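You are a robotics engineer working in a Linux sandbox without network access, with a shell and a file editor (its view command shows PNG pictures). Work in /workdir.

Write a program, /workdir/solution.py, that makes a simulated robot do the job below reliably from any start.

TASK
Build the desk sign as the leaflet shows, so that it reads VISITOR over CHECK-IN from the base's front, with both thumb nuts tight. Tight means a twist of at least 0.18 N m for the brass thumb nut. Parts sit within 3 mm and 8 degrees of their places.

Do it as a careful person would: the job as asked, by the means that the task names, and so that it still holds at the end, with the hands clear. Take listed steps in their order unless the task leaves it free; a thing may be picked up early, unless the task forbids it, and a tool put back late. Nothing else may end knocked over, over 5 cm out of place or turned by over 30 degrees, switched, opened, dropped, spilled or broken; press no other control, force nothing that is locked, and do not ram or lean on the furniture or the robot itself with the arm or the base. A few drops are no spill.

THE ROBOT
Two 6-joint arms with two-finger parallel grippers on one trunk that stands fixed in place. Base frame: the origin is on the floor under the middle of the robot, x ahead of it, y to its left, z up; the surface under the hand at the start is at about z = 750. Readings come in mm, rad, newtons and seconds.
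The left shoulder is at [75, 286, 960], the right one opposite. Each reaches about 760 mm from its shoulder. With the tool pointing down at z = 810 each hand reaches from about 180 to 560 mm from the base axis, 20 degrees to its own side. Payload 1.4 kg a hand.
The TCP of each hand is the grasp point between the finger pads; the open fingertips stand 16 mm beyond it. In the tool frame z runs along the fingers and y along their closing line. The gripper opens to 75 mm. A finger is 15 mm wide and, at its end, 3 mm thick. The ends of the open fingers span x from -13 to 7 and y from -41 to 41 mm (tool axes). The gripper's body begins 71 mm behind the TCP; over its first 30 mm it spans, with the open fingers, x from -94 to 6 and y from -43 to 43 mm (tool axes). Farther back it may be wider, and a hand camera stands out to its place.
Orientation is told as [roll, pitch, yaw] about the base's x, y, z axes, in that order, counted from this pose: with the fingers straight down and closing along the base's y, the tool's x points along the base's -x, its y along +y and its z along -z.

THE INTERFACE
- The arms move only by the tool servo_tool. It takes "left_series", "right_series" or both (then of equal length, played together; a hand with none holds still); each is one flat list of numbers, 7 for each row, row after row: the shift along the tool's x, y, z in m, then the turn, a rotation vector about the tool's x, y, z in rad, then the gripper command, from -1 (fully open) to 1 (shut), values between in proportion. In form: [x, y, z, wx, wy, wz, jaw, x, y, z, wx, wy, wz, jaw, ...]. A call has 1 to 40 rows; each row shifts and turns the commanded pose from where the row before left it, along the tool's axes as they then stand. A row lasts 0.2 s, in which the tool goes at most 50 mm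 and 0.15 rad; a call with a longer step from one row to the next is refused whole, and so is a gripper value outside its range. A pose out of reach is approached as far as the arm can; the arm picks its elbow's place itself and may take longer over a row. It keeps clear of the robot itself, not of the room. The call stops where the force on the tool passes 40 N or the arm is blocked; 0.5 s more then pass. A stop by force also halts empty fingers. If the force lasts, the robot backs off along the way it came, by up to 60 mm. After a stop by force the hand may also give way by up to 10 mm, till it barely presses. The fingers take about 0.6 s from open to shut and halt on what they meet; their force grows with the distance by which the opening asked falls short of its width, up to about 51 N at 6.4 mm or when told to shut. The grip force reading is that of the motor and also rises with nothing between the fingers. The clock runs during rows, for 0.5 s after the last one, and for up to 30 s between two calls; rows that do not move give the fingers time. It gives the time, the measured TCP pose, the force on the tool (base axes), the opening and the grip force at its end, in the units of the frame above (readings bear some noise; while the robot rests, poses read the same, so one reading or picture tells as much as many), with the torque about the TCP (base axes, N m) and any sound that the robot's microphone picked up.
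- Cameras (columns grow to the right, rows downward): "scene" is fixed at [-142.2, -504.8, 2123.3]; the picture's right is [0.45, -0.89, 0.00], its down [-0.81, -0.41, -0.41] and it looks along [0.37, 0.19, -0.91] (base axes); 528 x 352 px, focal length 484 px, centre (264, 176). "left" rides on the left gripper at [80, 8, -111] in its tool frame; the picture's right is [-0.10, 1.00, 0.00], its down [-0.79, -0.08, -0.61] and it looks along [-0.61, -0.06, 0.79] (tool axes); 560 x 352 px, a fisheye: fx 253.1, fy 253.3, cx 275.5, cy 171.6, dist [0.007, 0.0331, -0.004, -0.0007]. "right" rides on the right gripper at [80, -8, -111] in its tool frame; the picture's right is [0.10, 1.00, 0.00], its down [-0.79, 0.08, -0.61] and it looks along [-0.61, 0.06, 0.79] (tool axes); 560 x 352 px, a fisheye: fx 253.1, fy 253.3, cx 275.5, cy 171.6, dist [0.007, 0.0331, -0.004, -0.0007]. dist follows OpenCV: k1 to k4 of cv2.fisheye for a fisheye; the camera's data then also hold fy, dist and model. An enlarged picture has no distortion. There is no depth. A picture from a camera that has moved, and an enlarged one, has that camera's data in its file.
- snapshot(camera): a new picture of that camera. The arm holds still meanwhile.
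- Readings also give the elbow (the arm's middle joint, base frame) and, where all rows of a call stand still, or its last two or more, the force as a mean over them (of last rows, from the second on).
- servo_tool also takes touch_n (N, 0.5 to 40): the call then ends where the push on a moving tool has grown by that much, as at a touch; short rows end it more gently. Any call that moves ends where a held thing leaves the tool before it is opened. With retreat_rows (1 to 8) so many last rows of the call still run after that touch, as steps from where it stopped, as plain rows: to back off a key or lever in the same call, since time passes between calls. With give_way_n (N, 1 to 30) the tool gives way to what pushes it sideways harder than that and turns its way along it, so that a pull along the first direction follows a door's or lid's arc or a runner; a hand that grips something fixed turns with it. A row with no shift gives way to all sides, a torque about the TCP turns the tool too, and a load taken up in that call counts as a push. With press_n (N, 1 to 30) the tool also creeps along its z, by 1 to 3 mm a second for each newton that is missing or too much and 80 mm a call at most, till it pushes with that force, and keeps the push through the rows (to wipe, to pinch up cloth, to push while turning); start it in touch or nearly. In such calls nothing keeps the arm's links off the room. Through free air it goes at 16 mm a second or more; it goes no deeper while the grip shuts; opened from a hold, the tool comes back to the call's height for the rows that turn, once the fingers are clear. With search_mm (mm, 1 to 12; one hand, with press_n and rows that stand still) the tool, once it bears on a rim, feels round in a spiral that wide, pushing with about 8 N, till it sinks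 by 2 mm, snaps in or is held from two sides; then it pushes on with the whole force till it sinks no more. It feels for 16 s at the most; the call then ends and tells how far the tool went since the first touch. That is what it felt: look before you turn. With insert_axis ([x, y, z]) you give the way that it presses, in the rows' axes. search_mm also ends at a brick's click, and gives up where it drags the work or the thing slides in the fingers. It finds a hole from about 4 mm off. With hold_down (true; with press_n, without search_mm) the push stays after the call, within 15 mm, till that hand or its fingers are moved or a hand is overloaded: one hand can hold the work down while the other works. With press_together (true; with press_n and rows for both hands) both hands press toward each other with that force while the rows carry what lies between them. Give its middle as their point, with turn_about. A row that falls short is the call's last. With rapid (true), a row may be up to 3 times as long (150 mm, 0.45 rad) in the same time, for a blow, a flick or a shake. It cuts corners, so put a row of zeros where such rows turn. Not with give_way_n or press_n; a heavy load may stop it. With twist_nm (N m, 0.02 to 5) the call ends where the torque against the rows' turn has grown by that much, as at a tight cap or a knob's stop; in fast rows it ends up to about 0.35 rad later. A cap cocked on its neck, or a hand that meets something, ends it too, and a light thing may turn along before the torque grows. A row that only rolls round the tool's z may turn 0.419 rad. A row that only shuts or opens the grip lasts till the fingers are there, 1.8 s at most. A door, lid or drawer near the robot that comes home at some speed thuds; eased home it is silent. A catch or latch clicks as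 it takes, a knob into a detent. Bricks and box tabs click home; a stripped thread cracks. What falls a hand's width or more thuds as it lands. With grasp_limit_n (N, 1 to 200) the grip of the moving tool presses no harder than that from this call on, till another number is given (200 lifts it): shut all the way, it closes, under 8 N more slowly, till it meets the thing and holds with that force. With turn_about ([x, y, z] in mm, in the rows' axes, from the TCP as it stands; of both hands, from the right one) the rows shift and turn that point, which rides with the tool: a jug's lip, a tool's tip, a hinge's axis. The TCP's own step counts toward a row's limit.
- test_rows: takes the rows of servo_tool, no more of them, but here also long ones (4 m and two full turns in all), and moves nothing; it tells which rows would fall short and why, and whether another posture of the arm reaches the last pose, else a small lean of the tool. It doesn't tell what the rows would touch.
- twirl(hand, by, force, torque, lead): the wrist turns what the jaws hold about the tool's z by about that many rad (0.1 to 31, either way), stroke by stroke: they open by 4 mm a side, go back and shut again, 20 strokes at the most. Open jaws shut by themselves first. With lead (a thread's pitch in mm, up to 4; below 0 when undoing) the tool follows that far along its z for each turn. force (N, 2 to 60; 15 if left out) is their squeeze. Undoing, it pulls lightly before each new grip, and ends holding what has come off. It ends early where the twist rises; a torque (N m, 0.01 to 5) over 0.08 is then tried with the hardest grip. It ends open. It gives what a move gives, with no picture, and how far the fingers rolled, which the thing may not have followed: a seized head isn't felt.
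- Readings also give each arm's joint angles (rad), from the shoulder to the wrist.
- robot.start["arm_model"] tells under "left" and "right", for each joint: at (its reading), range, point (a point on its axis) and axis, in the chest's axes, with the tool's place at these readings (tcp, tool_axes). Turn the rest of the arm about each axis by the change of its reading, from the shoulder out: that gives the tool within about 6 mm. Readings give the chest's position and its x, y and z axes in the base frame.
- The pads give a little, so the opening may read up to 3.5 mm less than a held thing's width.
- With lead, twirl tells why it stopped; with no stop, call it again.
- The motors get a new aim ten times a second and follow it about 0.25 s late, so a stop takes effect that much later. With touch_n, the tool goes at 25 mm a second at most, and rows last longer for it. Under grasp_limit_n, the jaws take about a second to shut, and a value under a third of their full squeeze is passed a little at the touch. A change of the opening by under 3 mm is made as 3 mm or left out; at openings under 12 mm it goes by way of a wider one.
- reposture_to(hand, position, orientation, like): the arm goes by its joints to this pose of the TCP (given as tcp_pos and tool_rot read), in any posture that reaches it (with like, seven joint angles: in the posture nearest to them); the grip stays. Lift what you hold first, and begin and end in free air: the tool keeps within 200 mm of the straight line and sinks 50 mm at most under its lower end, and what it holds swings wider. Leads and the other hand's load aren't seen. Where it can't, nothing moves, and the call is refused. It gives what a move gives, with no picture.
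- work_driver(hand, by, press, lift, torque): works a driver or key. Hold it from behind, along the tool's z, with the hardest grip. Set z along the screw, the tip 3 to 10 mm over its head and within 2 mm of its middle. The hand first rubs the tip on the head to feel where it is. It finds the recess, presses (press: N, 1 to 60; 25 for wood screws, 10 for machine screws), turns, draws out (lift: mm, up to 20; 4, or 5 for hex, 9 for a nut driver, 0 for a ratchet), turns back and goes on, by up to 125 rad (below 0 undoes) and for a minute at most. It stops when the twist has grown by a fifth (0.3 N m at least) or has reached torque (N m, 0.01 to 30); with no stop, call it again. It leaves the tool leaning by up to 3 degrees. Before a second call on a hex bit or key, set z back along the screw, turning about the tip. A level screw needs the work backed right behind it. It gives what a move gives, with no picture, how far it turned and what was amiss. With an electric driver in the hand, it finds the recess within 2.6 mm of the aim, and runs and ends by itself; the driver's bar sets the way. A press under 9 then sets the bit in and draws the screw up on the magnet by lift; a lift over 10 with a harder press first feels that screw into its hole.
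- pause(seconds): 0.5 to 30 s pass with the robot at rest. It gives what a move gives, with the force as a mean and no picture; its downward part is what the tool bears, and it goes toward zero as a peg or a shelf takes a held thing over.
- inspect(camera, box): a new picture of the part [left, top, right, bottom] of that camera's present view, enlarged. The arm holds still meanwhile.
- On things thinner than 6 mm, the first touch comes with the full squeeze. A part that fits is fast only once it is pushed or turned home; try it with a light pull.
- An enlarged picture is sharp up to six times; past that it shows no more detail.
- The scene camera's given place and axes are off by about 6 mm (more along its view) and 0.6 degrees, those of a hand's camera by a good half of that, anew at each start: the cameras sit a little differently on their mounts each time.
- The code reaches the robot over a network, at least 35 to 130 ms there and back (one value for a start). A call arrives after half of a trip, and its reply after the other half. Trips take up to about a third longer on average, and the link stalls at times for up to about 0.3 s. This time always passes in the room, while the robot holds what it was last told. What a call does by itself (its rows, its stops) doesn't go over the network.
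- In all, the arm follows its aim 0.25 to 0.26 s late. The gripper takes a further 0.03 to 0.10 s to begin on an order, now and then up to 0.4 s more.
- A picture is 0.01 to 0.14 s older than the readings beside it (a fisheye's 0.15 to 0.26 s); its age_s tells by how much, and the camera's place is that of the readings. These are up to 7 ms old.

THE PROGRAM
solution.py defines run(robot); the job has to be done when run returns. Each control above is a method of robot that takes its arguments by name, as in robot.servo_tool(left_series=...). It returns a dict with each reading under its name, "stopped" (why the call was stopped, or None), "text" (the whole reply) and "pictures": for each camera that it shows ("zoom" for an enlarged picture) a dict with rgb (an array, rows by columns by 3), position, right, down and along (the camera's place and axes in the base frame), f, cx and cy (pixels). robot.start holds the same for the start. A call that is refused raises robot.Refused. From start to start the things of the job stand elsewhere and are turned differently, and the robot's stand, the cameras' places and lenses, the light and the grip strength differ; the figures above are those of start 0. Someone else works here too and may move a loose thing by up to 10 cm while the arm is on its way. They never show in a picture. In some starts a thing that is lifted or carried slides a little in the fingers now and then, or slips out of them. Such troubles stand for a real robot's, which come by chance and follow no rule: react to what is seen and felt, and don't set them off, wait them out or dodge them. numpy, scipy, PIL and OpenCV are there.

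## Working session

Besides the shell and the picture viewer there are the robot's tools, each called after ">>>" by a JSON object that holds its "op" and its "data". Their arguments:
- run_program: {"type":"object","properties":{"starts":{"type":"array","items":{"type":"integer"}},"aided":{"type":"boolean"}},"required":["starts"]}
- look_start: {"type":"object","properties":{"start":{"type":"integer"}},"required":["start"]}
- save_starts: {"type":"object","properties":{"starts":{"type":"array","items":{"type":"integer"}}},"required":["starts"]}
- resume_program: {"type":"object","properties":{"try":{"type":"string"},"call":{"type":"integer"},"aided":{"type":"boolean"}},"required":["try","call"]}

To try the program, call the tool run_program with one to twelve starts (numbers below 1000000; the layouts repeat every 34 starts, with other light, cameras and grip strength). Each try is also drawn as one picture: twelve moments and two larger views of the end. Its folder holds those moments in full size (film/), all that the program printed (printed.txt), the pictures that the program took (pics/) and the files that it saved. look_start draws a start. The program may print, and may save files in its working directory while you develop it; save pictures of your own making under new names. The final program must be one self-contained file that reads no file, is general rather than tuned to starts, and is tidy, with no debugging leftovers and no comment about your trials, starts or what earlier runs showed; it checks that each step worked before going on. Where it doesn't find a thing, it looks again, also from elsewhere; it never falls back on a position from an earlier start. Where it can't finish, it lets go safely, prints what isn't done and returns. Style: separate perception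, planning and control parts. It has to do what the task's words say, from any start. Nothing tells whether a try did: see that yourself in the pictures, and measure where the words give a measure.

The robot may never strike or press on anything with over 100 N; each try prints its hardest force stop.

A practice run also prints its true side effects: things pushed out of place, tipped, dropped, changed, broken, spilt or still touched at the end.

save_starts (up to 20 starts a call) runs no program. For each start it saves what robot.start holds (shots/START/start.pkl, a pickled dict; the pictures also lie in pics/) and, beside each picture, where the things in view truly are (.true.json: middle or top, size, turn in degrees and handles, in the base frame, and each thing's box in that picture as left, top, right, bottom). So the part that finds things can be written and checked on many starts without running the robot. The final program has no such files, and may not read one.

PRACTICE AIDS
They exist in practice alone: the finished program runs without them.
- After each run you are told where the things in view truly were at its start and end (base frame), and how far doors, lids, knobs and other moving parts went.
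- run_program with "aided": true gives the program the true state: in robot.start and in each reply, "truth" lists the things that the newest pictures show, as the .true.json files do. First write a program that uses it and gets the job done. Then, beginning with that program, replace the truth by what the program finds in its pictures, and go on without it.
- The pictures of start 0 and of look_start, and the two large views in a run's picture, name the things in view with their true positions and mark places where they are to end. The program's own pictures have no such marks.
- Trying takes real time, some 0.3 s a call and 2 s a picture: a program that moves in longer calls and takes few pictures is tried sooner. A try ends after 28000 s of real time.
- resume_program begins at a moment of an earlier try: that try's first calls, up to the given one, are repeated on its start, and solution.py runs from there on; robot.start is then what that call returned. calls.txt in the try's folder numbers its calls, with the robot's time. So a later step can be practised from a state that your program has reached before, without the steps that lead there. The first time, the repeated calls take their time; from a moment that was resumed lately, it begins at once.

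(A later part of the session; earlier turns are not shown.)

```bash
cd /workdir; cat src/75_grasps.py src/80_hand.py
```

```text
# ======================================================================================
# Planning: grasps, and changes of grasp by way of the desk
# ======================================================================================

class Grasp:
    """The tool's pose in a thing's frame, the width between the pads, and how poor a hold it is."""

    def __init__(self, tool, width, cost):
        self.tool, self.width, self.cost = tool, width, cost


Stage = namedtuple("Stage", "release rest cost")
STEEPEST, STAGE_COST, TYPICAL_SQUEEZE = -0.5, 12.0, 1.2
GRIPPER_HULL = gripper_points(30)[ConvexHull(gripper_points(30)).vertices]


def grasp_frame(closing, approach, tip):
    """The tool's pose with the fingertips' middle at `tip`."""
    return frame(np.c_[np.cross(closing, approach), closing, approach], tip - 16 * approach)


def tile_grasps():
    """Grasps across each pair of faces, from all around, deep and shallow."""
    grasps = []
    for axis, flip, angle in itertools.product(range(3), (1, -1), np.arange(0, 360, 10) * DEG):
        closing = flip * np.eye(3)[axis]
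        approach = np.roll([0, np.cos(angle), np.sin(angle)], axis)
        for aside in (0, -13, 13) if axis < 2 and abs(approach[2]) < 0.9 else (0,):
            aim, slope = aside * UP, np.maximum(np.abs(approach), 1e-9)
            before, beyond = (((TILE / 2 + way * aim * np.sign(approach)) / slope).min() for way in (1, -1))
            for bite, cost in ((24, 0.0), (17, 0.5), (9.5, 2.0), (6.5, 3.5)):
                if bite < before + beyond + 1 and (bite > 7 or before < 10):
                    tool = grasp_frame(closing, approach, aim + (bite - before) * approach)
                    grasps.append(Grasp(tool, TILE[axis], cost + 0.5 * axis + abs(aside) / 30))
    return grasps


def nut_grasps():
    """Grasps across the head, from above, from below and from the side."""
    grasps = []
    for angle in np.arange(0, 360, 10) * DEG:
        approach = np.array([np.sin(angle), 0, np.cos(angle)])
        for beyond, cost in ((6.5, 0.0), (3.5, 1.0), (1.0, 2.5)):
            tool = grasp_frame(np.array([0, 1, 0]), approach, 2.5 * UP + beyond * approach)
            grasps.append(Grasp(tool, 2 * NUT_HEAD[0], cost))
    return grasps


def nut_frame(pose):
    """A nut's pose with its y level, so that the fingers can close along it."""
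    axis = pose[:3, 2]
    level = unit(np.cross(UP, axis)) if abs(axis[2]) < 0.9999 else np.array([0.0, 1.0, 0.0])
    return frame(np.c_[np.cross(level, axis), level, axis], pose[:3, 3])


def rail_grasps():
    """Grasps across a rail near its right end, with the camera on that end's side."""
    return [Grasp(shift(0, -along, depth) @ frame(rot_x(tilt * DEG) @ rot_z(np.pi / 2) @ FINGERS_DOWN)
                  @ shift(0, 0, -16), 28.0, abs(along - 115) / 12 + abs(tilt) / 20 + cost)
            for along in (70, 85, 100, 115, 124) for tilt in (-10, 0, 10, 20, 30)
            for depth, cost in ((-6, 0.0), (-2, 1.0), (2.5, 3.0))]


GRASPS = {Tile: tile_grasps(), Nut: nut_grasps(), Rail: rail_grasps()}

# How a part may be let go on the desk, how it then rests, and the changes of grasp still due.
RESTS = {
    Tile: [(np.eye(3), np.eye(3), 0.0),
           *((turn(way * np.pi / 2),) * 2 + (1.0,) for turn in (rot_x, rot_y) for way in (-1, 1))],
    Nut: [(np.eye(3), np.eye(3), 0.0), *((rot_y(way * 15 * DEG), np.eye(3), 0.2) for way in (-1, 1)),
          *((rot_y(way * angle * DEG), rot_y(way * np.pi / 2), due)
            for way in (-1, 1) for angle, due in ((90, 1.0), (102, 1.2)))],
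    Rail: [(np.eye(3), np.eye(3), 0.0)]}


def open_gap(grasp):
    return round(min(grasp.width + 18, MAX_GAP))


def rough_costs(arm, tools):
    """About how awkward these poses of the tool are, minding only the arm and the desk."""
    costs = np.full(tools.shape[:-2], np.inf)
    steep = tools[..., 2, 2] < STEEPEST
    tools = tools[steep]
    height = (tools[:, 2, :3] @ GRIPPER_HULL.T).min(1, initial=np.inf) + tools[:, 2, 3] - DESK
    room = joint_room(arm.rough_joints(tools))
    cost = 3 * (1 + tools[:, 2, 2]) + 0.1 / np.maximum(room, 0.02) + np.maximum(
        6 / np.maximum(height, TIGHT), TYPICAL_SQUEEZE)
    costs[steep] = np.where((room > 0.02) & (height > TIGHT), cost, np.inf)
    return costs


def grasp_cost(arm, tool, grasp, obstacles, needed=TIGHT):
    """How awkward it is to take or leave a thing with the tool at a pose; inf if impossible."""
    room = np.inf
    for way in (tool, backed(tool, APPROACH), raised(tool, LIFT)):
        joints = arm.joints_for(way, margin=0.02 + 0.015 * needed)
        if tool[2, 2] > STEEPEST or joints is None or not obstacles.allow_links(arm, joints):
            return np.inf
        room = min(room, joint_room(joints))
    opened, closed = gripper_points(open_gap(grasp)), gripper_points(round(grasp.width))
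    checks = [(tool, opened), (tool, closed), *((backed(tool, d), opened) for d in (12, 30, 50, APPROACH)),
              (raised(tool, 15), closed), (raised(tool, LIFT), closed)]
    clear = 12.0
    for way, points in checks:
        clear = obstacles.clearance(transform(way, points), clear)
        if clear <= needed:
            return np.inf
    return 3 * (1 + tool[2, 2]) + 6 / clear + 0.1 / room


def free_spots(scene, thing):
    """Places on the bare desk with room around them, spread out, as (cost, place)."""
    spots = level_grid(DESK, 12.0).reshape(-1, 3)
    spots = spots[(spots[:, :2] @ scene.extent[:, :2].T + scene.extent[:, 2]).max(1) < -25]
    low, high = (np.min([other.distance(spots + height * UP) for other in scene.things(thing)
                         if other.corners[:, 2].max() > DESK + height], 0) for height in (2, 95))
    costs = np.where(low > 32, 60 / np.clip(low, 32, 90) + 80 / np.clip(high, 20, 160), np.inf)
    chosen = []
    while np.isfinite(costs.min()):
        chosen.append((costs.min(), spots[costs.argmin()]))
        costs[np.linalg.norm(spots - chosen[-1][1], axis=1) < 60] = np.inf
    return chosen


def stages(scene, thing, obstacles):
    """The ways in which a thing can be left on the desk."""
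    corners = transform(inverse(thing.pose), thing.corners)

    def on_desk(axes, spot):
        return frame(axes, spot - (corners @ axes[2]).min() * UP)

    found = [Stage(on_desk(rot_z(yaw) @ release, spot), on_desk(rot_z(yaw) @ rest, spot),
                   cost + np.linalg.norm(spot - thing.place) / 400 + STAGE_COST * (1 + due))
             for cost, spot in free_spots(scene, thing) for release, rest, due in RESTS[type(thing)]
             for yaw in np.arange(0, 360, 30) * DEG]
    if isinstance(thing, Rail):
        points = load_points(thing, shift(0, 0, 8))
        found = [s for s in found if obstacles.clearance(transform(s.rest, points), 8.0) > 7.5]
    return found


class Transfer:
    """Plans how a thing gets into a grasp that suits a goal, by way of the desk if need be.

    `goal(arm, grasp)` tells how awkward a grasp is for what is to be done with the thing.
    All choices are first rated roughly; the most promising are then rated exactly."""

    def __init__(self, scene, thing, arms, goal):
        self.thing, self.obstacles = thing, Obstacles(scene.things(thing))
        self.holds = [(arm, grasp) for arm in arms for grasp in GRASPS[type(thing)]]
        self.goals = np.array([goal(*hold) for hold in self.holds])
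        self.finals = np.flatnonzero(np.isfinite(self.goals))
        self.stages = stages(scene, thing, self.obstacles)

    @staticmethod
    def _rough(holds, poses):
        return np.array([rough_costs(arm, poses @ grasp.tool) for arm, grasp in holds]).reshape(
            len(holds), *poses.shape[:-2])

    def _take(self, hold, pose):
        """The cost of taking the thing at a pose, and the alias with which it is lowest."""
        (arm, grasp), best = hold, (np.inf, None)
        rough = self._rough([hold], pose @ np.array(self.thing.aliases))[0]
        for k in np.argsort(rough):
            if rough[k] < best[0]:
                cost = grasp_cost(arm, pose @ self.thing.aliases[k] @ grasp.tool, grasp, self.obstacles)
                best = (cost, self.thing.aliases[k]) if cost < best[0] else best
        return best[0] + grasp.cost, best[1]

    def _takings(self, rows, poses):
        """The rough costs of taking the thing with these holds at these poses."""
        holds = [self.holds[row] for row in rows]
        own = np.array([grasp.cost for _, grasp in holds])
        return self._rough(holds, poses[:, None] @ np.array(self.thing.aliases)).min(2) + own[:, None]

    def _onward(self, pose, rough):
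        """The cost of going on from a stage straight to the goal."""
        best = 1.2 * STAGE_COST
        for k in np.argsort(rough)[:8]:
            if rough[k] < best:
                row = self.finals[k]
                best = min(best, self._take(self.holds[row], pose)[0] + self.goals[row] - self.goals.min())
        return best

    def _best(self, holds, takings, goals, take):
        """The best hold's number, and the stage for it, which is None if it suits the goal."""
        releases, rests = (np.array([stage[k] for stage in self.stages]).reshape(-1, 4, 4) for k in (0, 1))
        own = np.array([stage.cost for stage in self.stages])
        least = self.goals[self.finals].min() if len(self.finals) else 0.0
        finals = self._takings(self.finals, rests) + self.goals[self.finals, None] - least
        onward = np.r_[own + finals.min(0, initial=1.2 * STAGE_COST), 0.0]
        leavings = np.c_[self._rough(holds, releases), goals - least]
        exact = {("onward", len(own)), *(("leave", row, len(own)) for row in range(len(holds)))}
        for _ in range(3000 if len(holds) else 0):
            totals = takings[:, None] + leavings + onward
            row, column = np.unravel_index(totals.argmin(), totals.shape)
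            due = [key for key in (("take", row), ("leave", row, column), ("onward", column))
                   if key not in exact]
            if not np.isfinite(totals[row, column]):
                break
            if not due:
                return row, [*self.stages, None][column]
            exact.add(due[0])
            arm, grasp = holds[row]
            if due[0][0] == "take":
                takings[row] = take(holds[row])
            elif due[0][0] == "leave":
                leavings[row, column] = grasp_cost(arm, releases[column] @ grasp.tool, grasp, self.obstacles)
            else:
                onward[column] = own[column] + self._onward(rests[column], finals[:, column])
        raise Trouble(f"there is no way to handle {self.thing.name}", self.thing)

    def first_hold(self, direct=True):
        """The arm, the grasp and the alias with which to take the thing, and its stage."""
        pose = self.thing.pose
        takings = self._takings(range(len(self.holds)), pose[None])[:, 0]
        rows = np.flatnonzero(np.isfinite(takings))
        goals = self.goals[rows] if direct else np.full(len(rows), np.inf)
        row, stage = self._best([self.holds[row] for row in rows], takings[rows], goals,
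                                lambda hold: self._take(hold, pose)[0])
        hold = self.holds[rows[row]]
        return *hold, self._take(hold, pose)[1], stage

    def stage_for(self, arm, grasp):
        """Where to leave the thing that is held with this grasp."""
        return self._best([(arm, grasp)], np.zeros(1), np.full(1, np.inf), lambda hold: 0.0)[1]


# ======================================================================================
# Planning: the parts' places
# ======================================================================================

TILT_ACROSS, TILT_ALONG = 11 * DEG, 4.5 * DEG


class Slot:
    """A tile's place. The tile goes in leaning to the left and to one side (`side` is 1 away
    from the reader, -1 toward), so that one corner leads. That corner's place is told from
    the slot's own corner: inward across the slot, inward along it, and up from the rim."""

    def __init__(self, host, index, side=1):
        self.host, self.index, self.side = host, index, side
        self.ways = np.array([-side, -1, 1])
        self.lead = np.array([side, 1, -1]) * TILE / 2
        self.rim = np.array([0, slot_y(index, len(host.row)), host.height])
        self.corner = self.rim - self.ways * (*SLOT_SIZE, 0) / 2

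    @property
    def seat(self):
        return self.host.pose @ shift(*self.rim + (TILE[2] / 2 - SLOT_DEPTH) * UP)

    def leaning(self, place, lean=1.0):
        """The tile's pose with its leading corner at a place, and that share of the full lean."""
        axes = rot_y(lean * self.side * TILT_ACROSS) @ rot_x(-lean * TILT_ALONG)
        return self.host.pose @ frame(axes, self.corner + self.ways * place) @ shift(*-self.lead)

    def place_of(self, pose):
        """The place of the leading corner of a tile with this pose."""
        return (transform(inverse(self.host.pose) @ pose, self.lead) - self.corner) * self.ways

    def direction(self, vector):
        return self.host.pose[:3, :3] @ (self.ways * vector)

    def cost(self, arm, grasp, obstacles, needed=TIGHT):
        """How awkward a grasp is for putting a tile in; the camera has to be on the right."""
        x, y, z = grasp.tool[:3, :3].T
        tip = transform(grasp.tool, (0, 0, 16))
        if abs(y[0]) < 0.95 or x[1] > -0.6 or z[1] < -0.2 or not -6 < tip[2] < 19:
            return np.inf
        poses = [self.leaning((3, 3, -3)), self.leaning((0.6, 0.6, -SLOT_DEPTH), 0.0)]
        return sum(grasp_cost(arm, pose @ grasp.tool, grasp, obstacles, needed) for pose in poses)


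def rail_cost(arm, grasp, rail, base, obstacles):
    """How awkward a grasp is for putting a rail over the posts."""
    tools = [base.pose @ shift(0, 0, height) @ grasp.tool for height in (rail.seat, POST_TIP + 15)]
    if arm.joints_for(tools[1], margin=0.08) is None:
        return np.inf
    return grasp_cost(arm, tools[0], grasp, obstacles)


def stroke_yaws(arm, tip):
    """The yaws, clockwise, through which an arm can turn the tool about a post's tip."""
    yaws = heading(tip - arm.foot) + np.arange(112, -113, -8) * DEG
    free = [all(arm.joints_for(tool_down(tip + height * UP, yaw), margin=0.1) is not None
                for height in (5, 35)) for yaw in yaws]
    runs, count = ndimage.label(free)
    return max((yaws[runs == k + 1] for k in range(count)), key=len, default=yaws[:0])


def nut_cost(grasp, yaws):
    """How awkward a grasp is for screwing a nut on, with an arm that has these yaws."""
    upright = grasp.tool[2, 2] < -np.cos(6 * DEG) and np.hypot(*grasp.tool[:2, 3]) < 5
    return 60 / len(yaws) if upright and len(yaws) > 14 else np.inf


# ======================================================================================
# Control: one hand
# ======================================================================================

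HALF_BAND = np.array([0.004, 0.015, 0.015, 0.010, 0.012, 0.011])
STIFFNESS = np.array([80.0, 80.0, 80.0, 10.0, 10.0, 10.0]) * 1000
LEVERS = np.array([400.0, 400.0, 350.0, 240.0, 170.0, 60.0])
ROW_SHIFT, ROW_TURN, MAX_ROWS, FAST = 45.0, 0.14, 40, 60.0


class Hand:
    """Moves one arm. Its joints stop short of their command by a friction band, so each
    command is sent that far beyond its goal; the bands are learned on the way."""

    def __init__(self, robot, side):
        self.robot, self.side = robot, side
        self.reading = robot.start
        read = self.read_pose()
        self.arm = Arm(side, inverse(read) @ camera_pose(robot.start["pictures"][side]))
        self.command = self.joints
        self.band, self.anchored, self.strain = HALF_BAND.copy(), np.zeros(6), 0.0
        self.jaw, self.white = -1.0, np.zeros(3, np.float32)
        self.lens = Picture(robot.start["pictures"][side], self.arm, self.command, self.gap, self.white)
        self.held, self.grip, self.width = None, None, 0.0

    def read_pose(self):
        axes = Rotation.from_euler("xyz", self.reading[self.side + "_tool_rot"]).as_matrix()
        return frame(axes @ FINGERS_DOWN, self.reading[self.side + "_tcp_pos"])

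    @property
    def joints(self):
        return self.arm.backward(self.read_pose())

    @property
    def preload(self):
        return np.clip((self.command - self.joints) / 0.003, -1, 1)

    @property
    def tool(self):
        return self.arm.true_tool(self.joints, self.preload)

    @property
    def gap(self):
        return self.reading[self.side + "_finger_gap"]

    @property
    def twist(self):
        """The torque against a clockwise turn about the vertical, with the joints' friction."""
        return self.reading[self.side + "_moment"][2]

    @property
    def grasp(self):
        return Grasp(inverse(self.grip), self.width, 0.0)

    @property
    def holds(self):
        return self.held is not None and self.width - 4 < self.gap < self.width + 2.5

    def look(self):
        data = self.robot.snapshot(camera=self.side)["pictures"][self.side]
        return Picture(data, self.arm, self.command, self.gap, self.white)

    def zoom(self, points, least=60.0):
        """An enlarged picture that holds these points."""
        pixels = self.lens.seen_from(self.joints).project(points)
        size = np.array(self.lens.rgb.shape[1::-1])
        half = np.clip(np.ptp(pixels, axis=0).max() / 2 + 8, least / 2, size[1] / 2)
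        middle = np.clip((pixels.min(0) + pixels.max(0)) / 2, half, size - half)
        box = np.r_[middle - half, middle + half].round().tolist()
        data = self.robot.inspect(camera=self.side, box=box)["pictures"]["zoom"]
        return Picture(data, self.arm, self.command, self.gap, self.white)

    def send(self, commands, rest=1, **options):
        """Play one row for each joint command, and some rows that stand still."""
        poses = [self.arm.forward(joints) for joints in [self.command, *commands]]
        steps = [inverse(a) @ b for a, b in zip(poses, poses[1:])] + [np.eye(4)] * rest
        rows = np.array([[*(step[:3, 3] / 1000), *rotation_vector(step), self.jaw] for step in steps])
        for first in range(0, len(rows), MAX_ROWS):
            series = {self.side + "_series": rows[first:first + MAX_ROWS].ravel().tolist()}
            try:
                self.reading = self.robot.servo_tool(**series, **options)
                stopped = self.reading["stopped"] or ("short" in self.reading["text"] and "it fell short")
            except self.robot.Refused as refusal:
                stopped = refusal
            if stopped:
                self.command, self.anchored, self.strain = self.joints, np.zeros(6), 0.0
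                raise Trouble(f"the {self.side} arm stopped: {stopped}")
        self.command = commands[-1] if len(commands) else self.command

    def _rows_to(self, start, end, pace):
        """Commands from one to another in steps that a row can make."""
        for count in itertools.count(1):
            commands = np.linspace(start, end, count + 1)
            poses = [self.arm.forward(joints) for joints in commands]
            steps = np.array([difference(a, b) for a, b in zip(poses, poses[1:])])
            turn, move = np.linalg.norm(steps.reshape(-1, 2, 3), axis=2).max(0)
            if turn < ROW_TURN and move < ROW_SHIFT and (np.abs(end - start) * LEVERS).max() < pace * count:
                return list(commands[1:])

    def follow(self, postures, pace=FAST, dwell=1, strains=None, least=0.2):
        """Go through these postures, in a straight line of the joints from each to the next.

        With strains, the commands lie that much farther still, to push on something. In free
        air the joints come to rest a band short of the command; that tells where the command
        is, and how wide the bands are."""
        commands, here, free = [self.command], self.joints, strains is None
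        lead, run = self.command - here - self.strain, np.zeros(6)
        for posture, strain in zip(postures, [0.0] * len(postures) if free else strains):
            step = posture - here
            moving = np.abs(step) * LEVERS > np.where(step * lead >= self.band * np.abs(step) / 2, 0, least)
            posture = np.where(moving, posture, here)
            turned = np.where(moving, np.sign(step) * self.band, lead)
            if np.abs(turned - lead).max() > 0.004:
                commands += self._rows_to(commands[-1], here + turned + self.strain, FAST)
            commands += self._rows_to(commands[-1], posture + turned + strain, pace)
            commands += commands[-1:] * dwell
            run = np.where(moving & (run * step < 0), 0, run) + posture - here
            here, lead, self.strain = posture, turned, strain
        before = self.joints
        self.send(commands[1:], max(2 - dwell, 0))
        if free:
            way = np.sign(lead)
            slid = (np.abs(run) > 0.015) | ((self.joints - before) * way * LEVERS > 0.4)
            short = (self.command - self.joints) * way - self.band
            self.band = self.band + 0.15 * np.clip(short, -0.01, 0.01) * (self.anchored == -way)
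            self.anchored = np.where(slid, way, 0)
            stuck = np.clip(self.command - self.joints, -self.band, self.band)
            self.command = self.joints + np.where(slid, way * self.band, stuck)

    def posture_for(self, tool):
        """The joints for a true pose, with the backlash of the way there."""
        joints = self.arm.joints_for(tool, self.preload, 0.0)
        if joints is None:
            raise Trouble("a pose is out of reach")
        moving = np.abs(joints - self.joints) > 0.001
        preload = np.where(moving, np.sign(joints - self.joints), self.preload)
        better = self.arm.joints_for(tool, preload, 0.0)
        return joints if better is None else better

    def line(self, *goals, pace=15.0):
        """Go through true poses in straight lines."""
        postures = []
        for start, goal in zip([self.tool, *goals], goals):
            twist = difference(start, goal)
            count = int(max(np.linalg.norm(twist[3:]) / 14, np.linalg.norm(twist[:3]) / 0.1)) + 1
            postures += [self.posture_for(nudged(start, twist * (k + 1) / count)) for k in range(count)]
        self.follow(postures, pace, dwell=0)

    def push(self, stages, point, pace=4.0):
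        """Go through true poses while a point of the tool pushes with a force; stages are
        pairs of a pose and a force."""
        postures = [self.posture_for(tool) for tool, _ in stages]
        strains = [self.arm.point_rates(joints, point) @ force / STIFFNESS
                   for joints, (_, force) in zip(postures, stages)]
        self.follow(postures, pace, dwell=0, strains=strains, least=0.7)

    def trim(self, goal, within=1.0, tries=3):
        """Bring the tool to a true pose near by; gives the error left."""
        for attempt in range(tries + 1):
            twist = difference(self.tool, goal)
            error = max(np.linalg.norm(twist[3:]), 60 * np.linalg.norm(twist[:3]))
            if error < within or attempt == tries:
                return error
            posture = self.posture_for(goal)
            miss = np.abs(posture - self.joints) * LEVERS
            self.follow([np.where(miss > min(0.5 * within, 0.5 * miss.max()), posture, self.joints)], dwell=0)

    def relax(self):
        """Take the push out of the joints."""
        self.send(self._rows_to(self.command, self.joints, FAST), rest=0)
        self.anchored, self.strain = np.zeros(6), 0.0

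    def anchor(self):
        """Move every joint a little, upward, to learn where its command is."""
        self.follow([self.joints - 0.03 * np.r_[np.sign(self.joints[0]), 1, 1, np.sign(self.joints[3:])]])

    def aim_gap(self, gap):
        """The fingers go to this gap during the next move."""
        self.jaw = float(np.clip(1 - 2 * gap / MAX_GAP, -1, 1))

    def open(self, gap):
        self.aim_gap(gap)
        self.send([], rest=2)

    def shut(self, squeeze=200):
        self.aim_gap(0)
        self.send([], rest=2, grasp_limit_n=squeeze)

    def take(self, thing, grasp):
        """Shut on a thing; the pads centre it and turn it square to themselves."""
        self.shut()
        self.held, self.width = thing, grasp.width
        off = inverse(self.tool) @ thing.pose @ grasp.tool
        self.grip = twist_frame(np.r_[rotation_vector(off), off[:3, 3]] * (0, 1, 0, 1, 0, 1)) @ inverse(grasp.tool)
        if not self.holds:
            raise Trouble(f"{thing.name} is not between the fingers")
        thing.held = True

    def measure(self, *points):
        """Take a picture of the held thing, and of these points, and correct the grip by it."""
        thing = self.held
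        if not self.holds:
            raise Trouble(f"{thing.name} is no longer between the fingers")
        thing.pose = self.tool @ self.grip
        picture = self.look() if isinstance(thing, Rail) else self.zoom(np.concatenate([thing.corners, *points]))
        self.grip = find_in_hand(thing, self.grip, picture)
        return picture

    def release(self):
        """Open gently and draw the fingers back."""
        self.relax()
        self.open(max(self.gap, self.width) + 18)
        if self.held is not None:
            self.held.held = False
        self.held = None
        self.withdraw()

    def withdraw(self):
        """Go back along the fingers, or else upward, as far as the arm can."""
        tool = self.tool
        for goal in (backed(tool, APPROACH), raised(tool, 50), backed(tool, 30), raised(tool, 25)):
            if self.arm.joints_for(goal) is not None:
                return self.line(goal, pace=20)
```

```bash
cd /workdir; cat src/85_skills.py src/90_worker.py
```

```text
# ======================================================================================
# Control: fitting the parts
# ======================================================================================

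NO_FORCE = np.zeros(3)


class Seating:
    """Puts the held tile into a slot. Its leading corner goes in where there is room, is
    pushed into the slot's corner, and stays there while the tile is raised upright."""

    HIGH, OVER = (4.0, 7.0, 50.0), (3.2, 4.0)

    def __init__(self, hand, slot, scene):
        self.hand, self.slot, self.scene, self.host = hand, slot, scene, slot.host

    def tool(self, place, lean=1.0):
        return self.slot.leaning(place, lean) @ inverse(self.hand.grip)

    def felt(self):
        return self.slot.place_of(self.hand.tool @ self.hand.grip)

    def push(self, *stages, pace=4.0):
        """Stages are the leading corner's place, the lean, and the force toward the corner."""
        self.hand.push([(self.tool(place, lean), -self.slot.direction(force)) for place, lean, force in stages],
                       transform(self.hand.grip, self.slot.lead), pace)

    def measure(self):
        around = transform(self.host.pose, self.slot.rim + box_corners((-24, -60, 0), (24, 16, 0)))
        picture = self.hand.measure(around)
        self.slot.host = self.scene.as_seen(self.host, picture)
        return picture

    def touch_down(self):
        """Set the tile on the rim. A picture tells least along its line of sight, so the tile
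        is taken to be where, on that line, it touches."""
        self.hand.line(self.tool((*self.OVER, 12)), pace=10)
        self.hand.line(self.tool((*self.OVER, 3)), pace=4)
        self.hand.trim(self.tool((*self.OVER, 3)), 1.8, 1)
        self.push(((*self.OVER, -4.5), 1.0, NO_FORCE), pace=3)
        eye, pose = self.measure().eye, self.hand.held.pose
        poses = [shift(*step * unit(transform(pose, self.slot.lead) - eye)) @ pose
                 for step in np.arange(-5, 5, 0.1)]
        places = np.array([self.slot.place_of(pose) for pose in poses])
        depths = ((SLOT_SIZE - places[:, :2]) * np.tan([TILT_ACROSS, TILT_ALONG])).min(1)
        touching = places[:, 2] < -depths * np.all(places[:, :2] > 0, axis=1)
        if touching.any() and not touching[0]:
            self.hand.grip = inverse(self.hand.tool) @ poses[touching.argmax()]

    def slide_in(self):
        """Whether the tile goes down to the slot's floor."""
        corner = (0.4, 0.2, min(self.felt()[2], -1.8) - 0.3)
        self.push((corner, 1.0, (3, 3, 4)))
        if np.any(self.felt()[:2] > (1.6, 1.4)):
            self.push((corner, 1.0, (4.5, 4.5, 3)))
        if np.any(self.felt()[:2] < (-3, -4.5)):
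            return False
        self.push(((0.7, 0.3, -4.5), 0.8, (2.3, 2.3, 4)), ((0.5, 0.3, -6), 0.55, (1.7, 1.7, 5.5)),
                  ((0.3, 0.2, -7), 0.3, (1.5, 1.5, 7)), pace=5)
        if self.felt()[2] > -4.5:
            return False
        self.push(((0.5, 0.5, -7), 0.0, (0, 0, 5)), pace=6)
        return self.felt()[2] < -5.5

    def run(self):
        for _ in range(4):
            self.measure()
            obstacles = Obstacles(self.scene.things(self.hand.held))
            if not np.isfinite(self.slot.cost(self.hand.arm, self.hand.grasp, obstacles, 0.0)):
                break
            self.touch_down()
            if self.slide_in():
                return
            self.hand.relax()
            self.hand.line(raised(self.hand.tool, 18), pace=6)
            self.hand.line(self.tool(self.HIGH))
        raise Trouble("the tile doesn't go into its slot")


class Mounting:
    """Puts the held rail over the posts: at each step of theirs first the hole near the hand,
    then the far one, which is swung to and fro until it drops."""

    def __init__(self, hand, scene):
        self.hand, self.scene, self.base = hand, scene, scene.base

    def tool(self, near, far, offset=(0, 0), swing=0.0):
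        """The tool's pose with the holes at these heights."""
        axes = rot_z(swing / (2 * POST_Y)) @ rot_x((far - near) / (2 * POST_Y))
        hole = frame(axes, (offset[0], offset[1] - POST_Y, near))
        return self.base.pose @ hole @ shift(0, POST_Y, 0) @ inverse(self.hand.grip)

    def beside(self, height):
        return self.tool(POST_TIP + height, POST_TIP + height + 2, (-30, 0))

    def felt(self):
        """The heights of the near hole and of the far one."""
        holes = np.c_[Base.posts, (0, 0)]
        return transform(inverse(self.base.pose) @ self.hand.tool @ self.hand.grip, holes)[:, 2]

    def push(self, tools, force=NO_FORCE):
        self.hand.push([(tool, force) for tool in tools], transform(self.hand.grip, (0, -60, 0)), 3)

    def pass_step(self, level):
        """Whether both holes go over the step of the posts that ends at this height."""
        self.hand.line(self.tool(level + 5, level + 12), pace=8)
        self.hand.trim(self.tool(level + 5, level + 12))
        self.push([self.tool(level - 5, level + 7)])
        for radius in (1.5, 3.0):
            if self.felt()[0] > level - 2.5:
                self.push([self.tool(level - 5, level + 7, offset) for offset in [*circle(radius, 0, 8), (0, 0)]])
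        if self.felt()[0] > level - 2.5:
            return False
        self.push([self.tool(level - 6, level - 9)])
        for width in (9, 18):
            self.push([self.tool(level - 6, level - 9, swing=swing) for swing in (width, -width, 0)])
            if self.felt()[1] < level - 4:
                return True
        return False

    def run(self):
        seat = self.hand.held.seat
        for _ in range(3):
            self.hand.line(self.beside(10))
            self.base = self.scene.as_seen(self.scene.base, self.hand.measure())
            if all(self.pass_step(top) for _, top in POST_STEPS[::-1] if top > seat):
                self.hand.line(self.tool(seat + 1, seat + 1), pace=6)
                self.push([self.tool(seat - 1, seat - 1)], -2 * UP)
                if np.all(self.felt() < seat + (2.5, 5)):
                    return
            self.hand.relax()
            self.hand.line(self.tool(POST_TIP + 12, POST_TIP + 14), pace=6)
        raise Trouble("the rail doesn't go over the posts")


class Screwing:
    """Starts a thumb nut on a post and screws it down, stroke by stroke."""

    GRIP_HEIGHT, OPEN, LIGHT_SQUEEZE = 9.0, 50.0, 14.0
    SEATING_TWIST, TIGHT_TWIST, TIGHTENING_LEAD = 0.08, 0.28, 2.6 * DEG

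    def __init__(self, hand, post, scene):
        self.hand, self.post, self.scene = hand, post, scene
        self.tip = transform(scene.base.pose, (*post, POST_TIP))
        self.yaws = stroke_yaws(hand.arm, self.tip)
        self.friction = []

    def carrying(self, height, yaw):
        """The tool's pose with the held nut's collar that high over the post's tip."""
        return tool_down(self.tip + (height - NUT_COLLAR[1]) * UP, yaw) @ shift(*-self.hand.grip[:3, 3])

    def gripping(self, yaw):
        return tool_down(self.tip + self.GRIP_HEIGHT * UP, yaw)

    def felt(self):
        """The held nut's collar from the post's tip."""
        return transform(self.hand.tool @ self.hand.grip, NUT_COLLAR[1] * UP) - self.tip

    def find_tip(self, picture):
        self.tip = transform(self.scene.as_seen(self.scene.base, picture).pose, (*self.post, POST_TIP))

    @property
    def shank(self):
        return self.tip + box_corners((-9, -9, -85), (9, 9, 0))

    def start(self):
        """Put the held nut on the post and give it its first turn."""
        hand, first = self.hand, self.yaws[0]
        for _ in range(4):
            hand.line(self.carrying(16, first))
            self.find_tip(hand.measure(self.shank))
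            if not np.isfinite(nut_cost(hand.grasp, self.yaws)):
                break
            hand.line(self.carrying(3, first), pace=4)
            hand.trim(self.carrying(3, first), 0.7, 4)
            hand.push([(self.carrying(-6, first), NO_FORCE)], hand.grip[:3, 3], 3)
            hand.push([(self.carrying(-9, first), -2 * UP)], hand.grip[:3, 3], 3)
            height = self.felt()[2] - 0.5
            hand.push([(self.carrying(height, yaw), -3 * UP) for yaw in self.yaws], hand.grip[:3, 3], FAST)
            if self.felt()[2] < -3 and np.linalg.norm(self.felt()[:2]) < 5:
                return
            hand.relax()
            hand.line(raised(hand.tool, 22), pace=6)
            hand.follow([hand.posture_for(self.carrying(22, yaw)) for yaw in self.yaws[::-1]], dwell=0)
        raise Trouble("the nut doesn't go on its post")

    def regrip(self, yaw, squeeze):
        """Let the nut go, turn to a yaw and grip it there."""
        hand = self.hand
        hand.relax()
        hand.open(self.OPEN)
        yaws = np.linspace(self.yaw, yaw, int(abs(yaw - self.yaw) / (8 * DEG)) + 2)
        hand.follow([hand.posture_for(self.gripping(yaw)) for yaw in yaws], dwell=0)
        hand.shut(squeeze)
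        if abs(hand.gap - 2 * NUT_HEAD[0]) > 4:
            raise Trouble("the nut is not on its post")

    @property
    def yaw(self):
        middle = self.yaws.mean()
        return middle + heading(rot_z(-middle) @ -self.hand.tool[:3, 0])

    def turn(self, yaws):
        self.hand.push([(self.gripping(yaw), -UP) for yaw in yaws], np.zeros(3), FAST)

    def run_down(self):
        """One stroke with a grip that slips at a light twist; whether the nut met the rail."""
        self.regrip(self.yaws[0], self.LIGHT_SQUEEZE)
        for part in np.array_split(self.yaws[1:], 3):
            self.turn(part)
            if len(self.friction) >= 3 and self.hand.twist > np.median(self.friction) + self.SEATING_TWIST:
                return True
            self.friction.append(self.hand.twist)
        return False

    def tighten(self):
        """Whether the nut stands against the full twist. The wrist's command leads it by a
        fixed angle, which bounds the twist."""
        self.regrip(self.yaws[len(self.yaws) // 3], 200)
        start, stands = self.yaw, 0
        while stands < 2 and start - self.yaw < 50 * DEG:
            before = self.yaw
            self.turn([before - self.TIGHTENING_LEAD])
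            firm = self.hand.twist > np.median(self.friction) + self.TIGHT_TWIST
            stands += firm or before - self.yaw < 0.2 * DEG
        return stands == 2 and firm

    def finish(self):
        for stroke in range(30):
            if (self.run_down() or stroke > 13) and self.tighten():
                return
        raise Trouble("the nut doesn't get tight")


# ======================================================================================
# Control: both hands at the desk
# ======================================================================================

class Worker:
    """Looks around and moves things. One hand works at a time; the other is parked."""

    def __init__(self, robot):
        self.hands = {side: Hand(robot, side) for side in ("right", "left")}
        self.arms = [hand.arm for hand in self.hands.values()]
        self.active, self.scene, self.lookouts = self.hands["right"], None, {}
        self.handled, self.surveys = None, 0

    def park(self, hand):
        self._go(hand, read_posture(hand.arm, PARKED[hand.side]))

    def _go(self, hand, posture):
        points, route = gripper_points(round(max(hand.gap, (1 - hand.jaw) / 2 * MAX_GAP))), [posture]
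        if hand.held is not None:
            points = np.r_[points, load_points(hand.held, hand.grip)]
        if self.scene is not None:
            route = plan_route(hand.arm, hand.joints, posture, points, Obstacles(self.scene.things(hand.held)))
        if route is None:
            raise Trouble(f"the {hand.side} arm finds no way")
        hand.follow(route, 0.6 * FAST if isinstance(hand.held, Rail) else FAST)

    def travel(self, hand, posture):
        if hand is not self.active:
            self.park(self.active)
            self.active = hand
        self._go(hand, posture)

    def reach(self, hand, tool):
        self.travel(hand, hand.posture_for(tool))

    def survey(self):
        """Pictures of the whole desk, by arm."""
        pictures = {hand.arm: [] for hand in self.hands.values()}
        for hand in (self.hands["left"], self.hands["right"]):
            hand.aim_gap(MAX_GAP)
            for posture in survey_postures(hand.arm, self.surveys):
                self.travel(hand, posture)
                pictures[hand.arm].append(hand.look())
        self.surveys += 1
        return pictures

    def get_bearings(self):
        """Find all things, and with their help the arms' errors."""
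        surveys = self.survey()
        for hand in self.hands.values():
            hand.arm.errors = Arm.TYPICAL.copy()
            hand.white = balance_white(surveys[hand.arm])
            for picture in surveys[hand.arm]:
                picture.white = hand.white
                picture.update()
        self.scene = Scene(surveys)
        for hand in self.hands.values():
            hand.lens.update()
            self.lookouts[hand] = Lookouts(hand.arm, hand.lens, self.scene.base)

    def look_at(self, targets):
        """Go where most of the targets can be seen; gives the hand and the targets in view."""
        def choice(hand):
            score, posture, shown = self.lookouts[hand].choose(targets, self.scene, hand.joints)
            return score - 2 * (hand is not self.active), hand, posture, shown

        _, hand, posture, shown = max(map(choice, self.hands.values()), key=lambda found: found[0])
        if shown:
            hand.aim_gap(MAX_GAP)
            self.travel(hand, posture)
        return hand, shown

    def look_around(self, thing, place, count, size=None):
        """Pictures of a place from several sides; with a size, enlarged ones of that much."""
        pictures = []
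        for _ in range(count):
            hand, shown = self.look_at([spot_target(thing, place, 6.0, [p.eye for p in pictures])])
            if shown:
                pictures.append(hand.zoom(place + box_corners([-size] * 3, [size] * 3)) if size else hand.look())
        return pictures

    def search(self, kind, place=None):
        """Look for lacking things of a kind around a place, and then everywhere."""
        if place is not None and kind is not Rail:
            self.scene.update(self.look_around(None, np.r_[place[:2], DESK + 30], 5))
        if self.scene.lacks(kind):
            self.scene.update(sum(self.survey().values(), []))

    def study(self, thing):
        """Find out from close pictures how a tile or nut lies; gives the thing as found."""
        pictures = self.look_around(thing, thing.place, 3, thing.radius + 6)
        fit, found = fit_at(type(thing), pictures, thing.place, self.scene.things(thing))
        if fit < 0.5:
            raise Trouble(f"{thing.name} can't be made out", thing)
        self.scene.forget(thing)
        self.scene.loose.append(found)
        return found

    def read_letters(self, tiles):
        """Read the letters of these tiles, as far as their faces can be seen."""
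        used = {tile: [] for tile in tiles}
        while True:
            targets = [face_target(t, used[t]) for t in tiles if t.letter is None and len(used[t]) < 4]
            hand, shown = self.look_at(targets) if targets else (None, [])
            if not shown:
                return
            for tile, *_ in shown:
                picture = hand.zoom(tile.corners)
                used[tile].append(picture.eye)
                letter, upside_down = read_face(tile, picture, self.scene.things(tile))
                if letter == "" or (letter and upside_down):
                    tile.pose = tile.pose @ HALF_TURNS[letter == ""]
                tile.letter = letter or None

    def pick(self, hand, thing, grasp):
        hand.aim_gap(open_gap(grasp))
        self.reach(hand, backed(thing.pose @ grasp.tool, APPROACH))
        self.handled = thing
        self.scene.confirm(thing, hand.zoom(thing.corners, 90) if isinstance(thing, Nut) else hand.look())
        tool = thing.pose @ grasp.tool
        hand.line(backed(tool, 40), tool)
        hand.trim(tool, 1.2)
        hand.take(thing, grasp)
        hand.line(raised(hand.tool, LIFT))

    def set_down(self, hand, plan, stage=None):
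        """Leave the held thing on the desk."""
        thing = hand.held
        for _ in range(3):
            stage = stage or plan.stage_for(hand.arm, hand.grasp)
            self.reach(hand, raised(stage.release @ hand.grasp.tool, LIFT))
            hand.measure()
            tool = stage.release @ hand.grasp.tool
            if np.isfinite(grasp_cost(hand.arm, tool, hand.grasp, plan.obstacles, 0.0)):
                break
            stage = None
        else:
            raise Trouble(f"{thing.name} can't be set down")
        hand.line(raised(tool, 4), pace=10)
        hand.trim(raised(tool, 4), 1.5, 1)
        hand.push([(raised(tool, -2), NO_FORCE)], hand.grip[:3, 3], 3)
        thing.pose = stage.rest
        hand.release()
        self.handled = None

    def fetch(self, thing, goal, direct=True):
        """Take a thing up. Gives the hand if its grasp suits the goal; else the thing is left
        on the desk where it is easier to take, and None is given."""
        plan = Transfer(self.scene, thing, self.arms, goal)
        arm, grasp, alias, stage = plan.first_hold(direct)
        hand, thing.pose = self.hands[arm.side], thing.pose @ alias
        self.pick(hand, thing, grasp)
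        if stage is None:
            return hand
        self.set_down(hand, plan, stage)
        return None

    def free_hand(self):
        """After a trouble: put down what is still held, and get the hand clear."""
        hand, thing = self.active, self.active.held
        if hand.holds:
            hand.relax()
            hand.line(raised(hand.tool, 25), pace=6)
            hand.anchor()
            self.set_down(hand, Transfer(self.scene, thing, [], None))
            return
        if thing is not None:
            thing.pose = hand.tool @ hand.grip
        hand.release()
        hand.anchor()

    def recover(self, trouble):
        """Get the hand clear and find again what may have moved."""
        self.free_hand()
        suspects, self.handled = {trouble.thing, self.handled} - {None}, None
        for thing in suspects:
            self.scene.forget(thing)
            self.search(type(thing), thing.place)
```

```bash
cd /workdir; cat src/95_job.py; cat pl.py devx.py tr.py
```

```text
# ======================================================================================
# The job
# ======================================================================================

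class Job(Worker):
    """The leaflet's steps. Each is checked, and after a trouble it is taken up anew."""

    def steps(self):
        def row(host, letters, name):
            return [(f"tile {letter} in slot {index + 1} of the {name} row",
                     functools.partial(self.put_tile, host, index)) for index, letter in enumerate(letters)]

        return [("finding the parts", self.get_bearings),
                *row(lambda: self.scene.base, LOWER_ROW, "lower"),
                ("the slotted rail", functools.partial(self.put_rail, True)),
                *row(lambda: self.built_rail(True), UPPER_ROW, "upper"),
                ("the top rail", functools.partial(self.put_rail, False)),
                *((f"the {name} thumb nut", functools.partial(self.put_nut, post))
                  for name, post in zip(("right", "left"), Base.posts))]

    def built_rail(self, slotted):
        return next(t for t in self.scene.built if isinstance(t, Rail) and t.slotted == slotted)

    def tile_with(self, letter, goal):
        """A loose tile with this letter; tiles that can't be read where they lie are moved."""
        def effort(tile):
            return np.linalg.norm(tile.place - self.scene.base.place)

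        for _ in range(6):
            if not any(tile.letter == letter for tile in self.scene.all_loose(Tile)):
                self.read_letters(self.scene.all_loose(Tile))
            found, unread = ([t for t in self.scene.all_loose(Tile) if t.letter == k] for k in (letter, None))
            if found:
                return min(found, key=effort)
            if unread:
                tile = self.study(min(unread, key=effort))
                self.read_letters([tile])
                if tile.letter is None:
                    self.fetch(tile, goal, direct=False)
            elif self.scene.lacks(Tile):
                self.search(Tile)
            else:
                for tile in self.scene.all_loose(Tile):
                    tile.letter = None
        raise Trouble(f"no tile {letter} is found")

    def put_tile(self, find_host, index):
        host, hand = find_host(), self.hands["right"]
        slots = [Slot(host, index, side) for side in (-1, 1)]
        obstacles = Obstacles([t for t in self.scene.things() if t not in self.scene.all_loose(Tile)])

        @functools.lru_cache(maxsize=None)
        def costs(grasp):
            return [slot.cost(hand.arm, grasp, obstacles) for slot in slots]

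        def goal(arm, grasp):
            return min(costs(grasp)) if arm is hand.arm else np.inf

        tile = self.tile_with(host.row[index], goal)
        if not any(self.fetch(tile, goal) for _ in range(5)):
            raise Trouble("the tile doesn't get into a suitable grasp", tile)
        seating = Seating(hand, min(slots, key=lambda s: s.cost(hand.arm, hand.grasp, obstacles, 0.0)), self.scene)
        self.reach(hand, seating.tool(Seating.HIGH))
        seating.run()
        self.scene.build_in(tile, Slot(host, index).seat)
        hand.release()
        picture = hand.zoom(transform(tile.pose, box_corners((-20, -50, -24), (20, 18, 24))))
        if abs(self.scene.rise(tile, np.zeros(3), host, picture)) > 3:
            raise Trouble("the tile doesn't sit in its slot")
        self.handled = None

    def put_rail(self, slotted):
        hand, base = self.hands["right"], self.scene.base
        if not any(rail.slotted == slotted for rail in self.scene.all_loose(Rail)):
            self.search(Rail)
            raise Trouble("a rail is not found")
        rail = next(rail for rail in self.scene.all_loose(Rail) if rail.slotted == slotted)
        obstacles = Obstacles(self.scene.things(rail))

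        def goal(arm, grasp):
            return rail_cost(arm, grasp, rail, base, obstacles) if arm is hand.arm else np.inf

        if not any(self.fetch(rail, goal) for _ in range(3)):
            raise Trouble("the rail doesn't get into a suitable grasp", rail)
        mounting = Mounting(hand, self.scene)
        self.reach(hand, mounting.beside(30))
        mounting.run()
        self.scene.build_in(rail, base.pose @ shift(0, 0, rail.seat))
        hand.release()
        for post in Base.posts:
            if abs(self.rise_at(rail, np.array([*post, rail.height]), post)) > 2.5:
                raise Trouble("the rail doesn't sit on its seat")
        self.handled = None

    def rise_at(self, thing, point, post):
        """How far a point of a part on a post lies over its place."""
        base = self.scene.base
        points = transform(base.pose, box_corners((-20, -20, 10), (20, 20, 130)) + (*post, 0))
        ahead = transform(thing.pose, point) - 22 * base.pose[:3, 0]
        hand, _ = self.look_at([Target(thing, ahead[None], -base.pose[:3, 0], (0.35, 1.0), [], 0.0)])
        return self.scene.rise(thing, point, base, hand.zoom(points))

    def put_nut(self, post):
        base = self.scene.base
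        tip = transform(base.pose, (*post, POST_TIP))
        yaws = {arm: stroke_yaws(arm, tip) for arm in self.arms}
        if not self.scene.all_loose(Nut):
            self.search(Nut)
            raise Trouble("a thumb nut is not found")
        nut = min(self.scene.all_loose(Nut), key=lambda nut: np.linalg.norm(nut.place - tip))
        for _ in range(5):
            nut = self.study(nut)
            nut.pose = nut_frame(nut.pose)
            hand = self.fetch(nut, lambda arm, grasp: nut_cost(grasp, yaws[arm]))
            if hand:
                break
        else:
            raise Trouble("the nut doesn't get into a suitable grasp", nut)
        screwing = Screwing(hand, post, self.scene)
        self.reach(hand, screwing.carrying(30, screwing.yaws[0]))
        screwing.start()
        self.scene.build_in(nut, base.pose @ shift(*post, NUT_SEAT))
        hand.held = None
        screwing.finish()
        hand.release()
        if abs(self.rise_at(nut, np.zeros(3), post)) > 2.5:
            raise Trouble("the nut doesn't sit on the rail")
        self.handled = None

    def persist(self, step, tries=6):
        """Do a step; gives the last trouble if it can't be done."""
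        troubles = []
        for _ in range(tries):
            try:
                if troubles and self.scene is not None:
                    self.recover(troubles[-1])
                return step()
            except Trouble as trouble:
                troubles.append(trouble)
        return troubles[-1]

    def leave(self):
        """Let go of what is held and take both hands out of the way."""
        for hand in (self.active, *self.hands.values()):
            try:
                if hand.held is not None:
                    self.free_hand()
                self.park(hand)
            except Trouble as trouble:
                print(f"The {hand.side} hand stays where it is: {trouble}.")


def run(robot):
    job = Job(robot)
    steps = job.steps()
    for number, (_, step) in enumerate(steps):
        trouble = job.persist(step)
        if trouble is not None:
            print(f"Not done ({trouble}):", "; ".join(name for name, _ in steps[number:]))
            break
    else:
        print("The sign reads VISITOR over CHECK-IN, and both thumb nuts are tight.")
    job.leave()
"""offline planner test on calibrated scenes"""
from off import *
import tr
class U(pickle.Unpickler):
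    def find_class(s,m,n): return getattr(sol,n) if hasattr(sol,n) and m in('sol','__main__','solution') else super().find_class(m,n)
def scene_of(s):
    C=U(open(f'cal/cal{s}.pkl','rb')).load(); sc=Scene.__new__(Scene); sc.base=C['base']; sc.trays=C['trays']; sc.built=[]
    sc.loose=[Rail(r.pose,r.slotted) for r in C['rails']]+C['tiles']+C['nuts']
    sc.fixtures=[*sc.trays,C['leaflet'],C['stand'],*map(sc._cradle_under,sc.all_loose(Rail))]
    sc.extent=ConvexHull(np.concatenate([t.corners for t in [sc.base,*sc.trays,*sc.loose]])[:,:2]).equations
    return sc,C['arms']
def gs(g): 
    z=g.tool[:3,2]; return f"w{g.width:.0f} z{np.round(z,1)} tip{transform(g.tool,(0,0,16)).round()} c{g.cost:.1f}"
if __name__=='__main__':
  for s in map(int,sys.argv[1:]):
    sc,arms=scene_of(s); R=arms['right']; print(s,sc.base.place)
    for host in (sc.base,[r for r in sc.all_loose(Rail) if r.slotted][0]):
        if host is not sc.base: sc.build_in(host,sc.base.pose@shift(0,0,63.5))
        for i in range(len(host.row)):
            ob=Obstacles([t for t in sc.things() if t not in sc.all_loose(Tile)]); t0=time.time()
            res=sorted([(Slot(host,i,side).cost(R,g,ob)+g.cost,side,round(np.arcsin(g.tool[1,2])/DEG),round(transform(g.tool,(0,0,16))[2])) for g in GRASPS[Tile] for side in (-1,1)])
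            print('  ',i,round(time.time()-t0,1),[(round(r[0],1),*r[1:]) for r in res if r[0]<99][:6],sum(r[0]<99 for r in res))
            sc.built.append(Tile(Slot(host,i).seat))
# ---- dev helpers (appended to the sources for experiments)
import pickle, sys, os, re, time
np.set_printoptions(precision=2, suppress=True, linewidth=200, legacy="1.25")
class _U(pickle.Unpickler):
    def find_class(self, m, n):
        return globals()[n] if m in ('sol', 'solution', '__main__', __name__) and n in globals() else super().find_class(m, n)
def start_number():
    return int(re.search(r'start(\d+)', os.getcwd()).group(1))
def load_cal(hands):
    C = _U(open(f'/workdir/cal/cal{start_number()}.pkl', 'rb')).load()
    for k, h in hands.items():
        h.arm.errors = C['arms'][k].errors; h.white = C['pics'][k][0].white
    return C
def deg6(t): return np.r_[t[:3] / DEG, t[3:]]
def rel(a, b):
    m = inverse(a) @ b; return deg6(np.r_[rotation_vector(m), m[:3, 3]])
_n = [0]
def show(p, things, tag='', reach=1.5, others=()):
    k = 2 if p.distortion is not None else 1
    im = cv2.resize((255 * (p.rgb[..., ::-1] / 255.)**.75).astype('u1'), None, fx=k, fy=k, interpolation=cv2.INTER_CUBIC)
    for t in things:
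        e = t.outline(transform(inverse(t.pose), p.eye))
        for uv in p.project(transform(t.pose, e.points)):
            if np.abs(uv).max() < 2000: cv2.circle(im, tuple(int(round(v * 16)) for v in (uv + .5) * k - .5), 12, (0, 255, 0), -1, cv2.LINE_AA, 4)
    cv2.putText(im, tag, (5, 15), 0, .5, (0, 255, 255)); _n[0] += 1
    cv2.imwrite(f'dbg_{_n[0]:03d}.png', im)
def brief(h):
    r = h.reading; s = h.side
    return f"t={r['t']:.1f} stop={r['stopped']} F={np.array(r[s+'_wrist_force'])} M={np.array(r[s+'_moment'])} gap={r[s+'_finger_gap']} gf={r[s+'_grasp_force']} lag={(h.command-h.joints)*1000}"
class _P(pickle.Pickler):
    def persistent_id(self, o):
        return o.__name__ if isinstance(o, type) and globals().get(o.__name__) is o and o.__module__ == __name__ else None
_U.persistent_load = lambda self, n: globals()[n]
def dump(o, path):
    with open(path, 'wb') as f: _P(f).dump(o)
def load(path): return _U(open(path, 'rb')).load()
import json,glob,pickle
def truth(s):
    out=[]
    for c in ['scene','left','right']:
        d=json.load(open(f'shots/{s}/pics/000_{c}.true.json'))
        for t in d['things']:
            if not any(o['name']==t['name'] and o['centre']==t['centre'] for o in out): out.append(t)
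    return out
if __name__=='__main__':
  for s in range(34):
    T=truth(s); d=pickle.load(open(f'shots/{s}/start.pkl','rb'))
    print(s,len(T),'L',d['left_tcp_pos'],'R',d['right_tcp_pos'],'cam',d['pictures']['scene']['position'],d['pictures']['scene']['f'])
    print('    ',' '.join(f"{t['name'].replace('letter ','').replace(' tile','').replace(' rail','R')}({t['centre'][0]:.0f},{t['centre'][1]:.0f},{t['centre'][2]:.0f}|{t['yaw']:.0f}{'|T'+str(t['tilt']) if t['tilt'] else ''})" for t in T))
```

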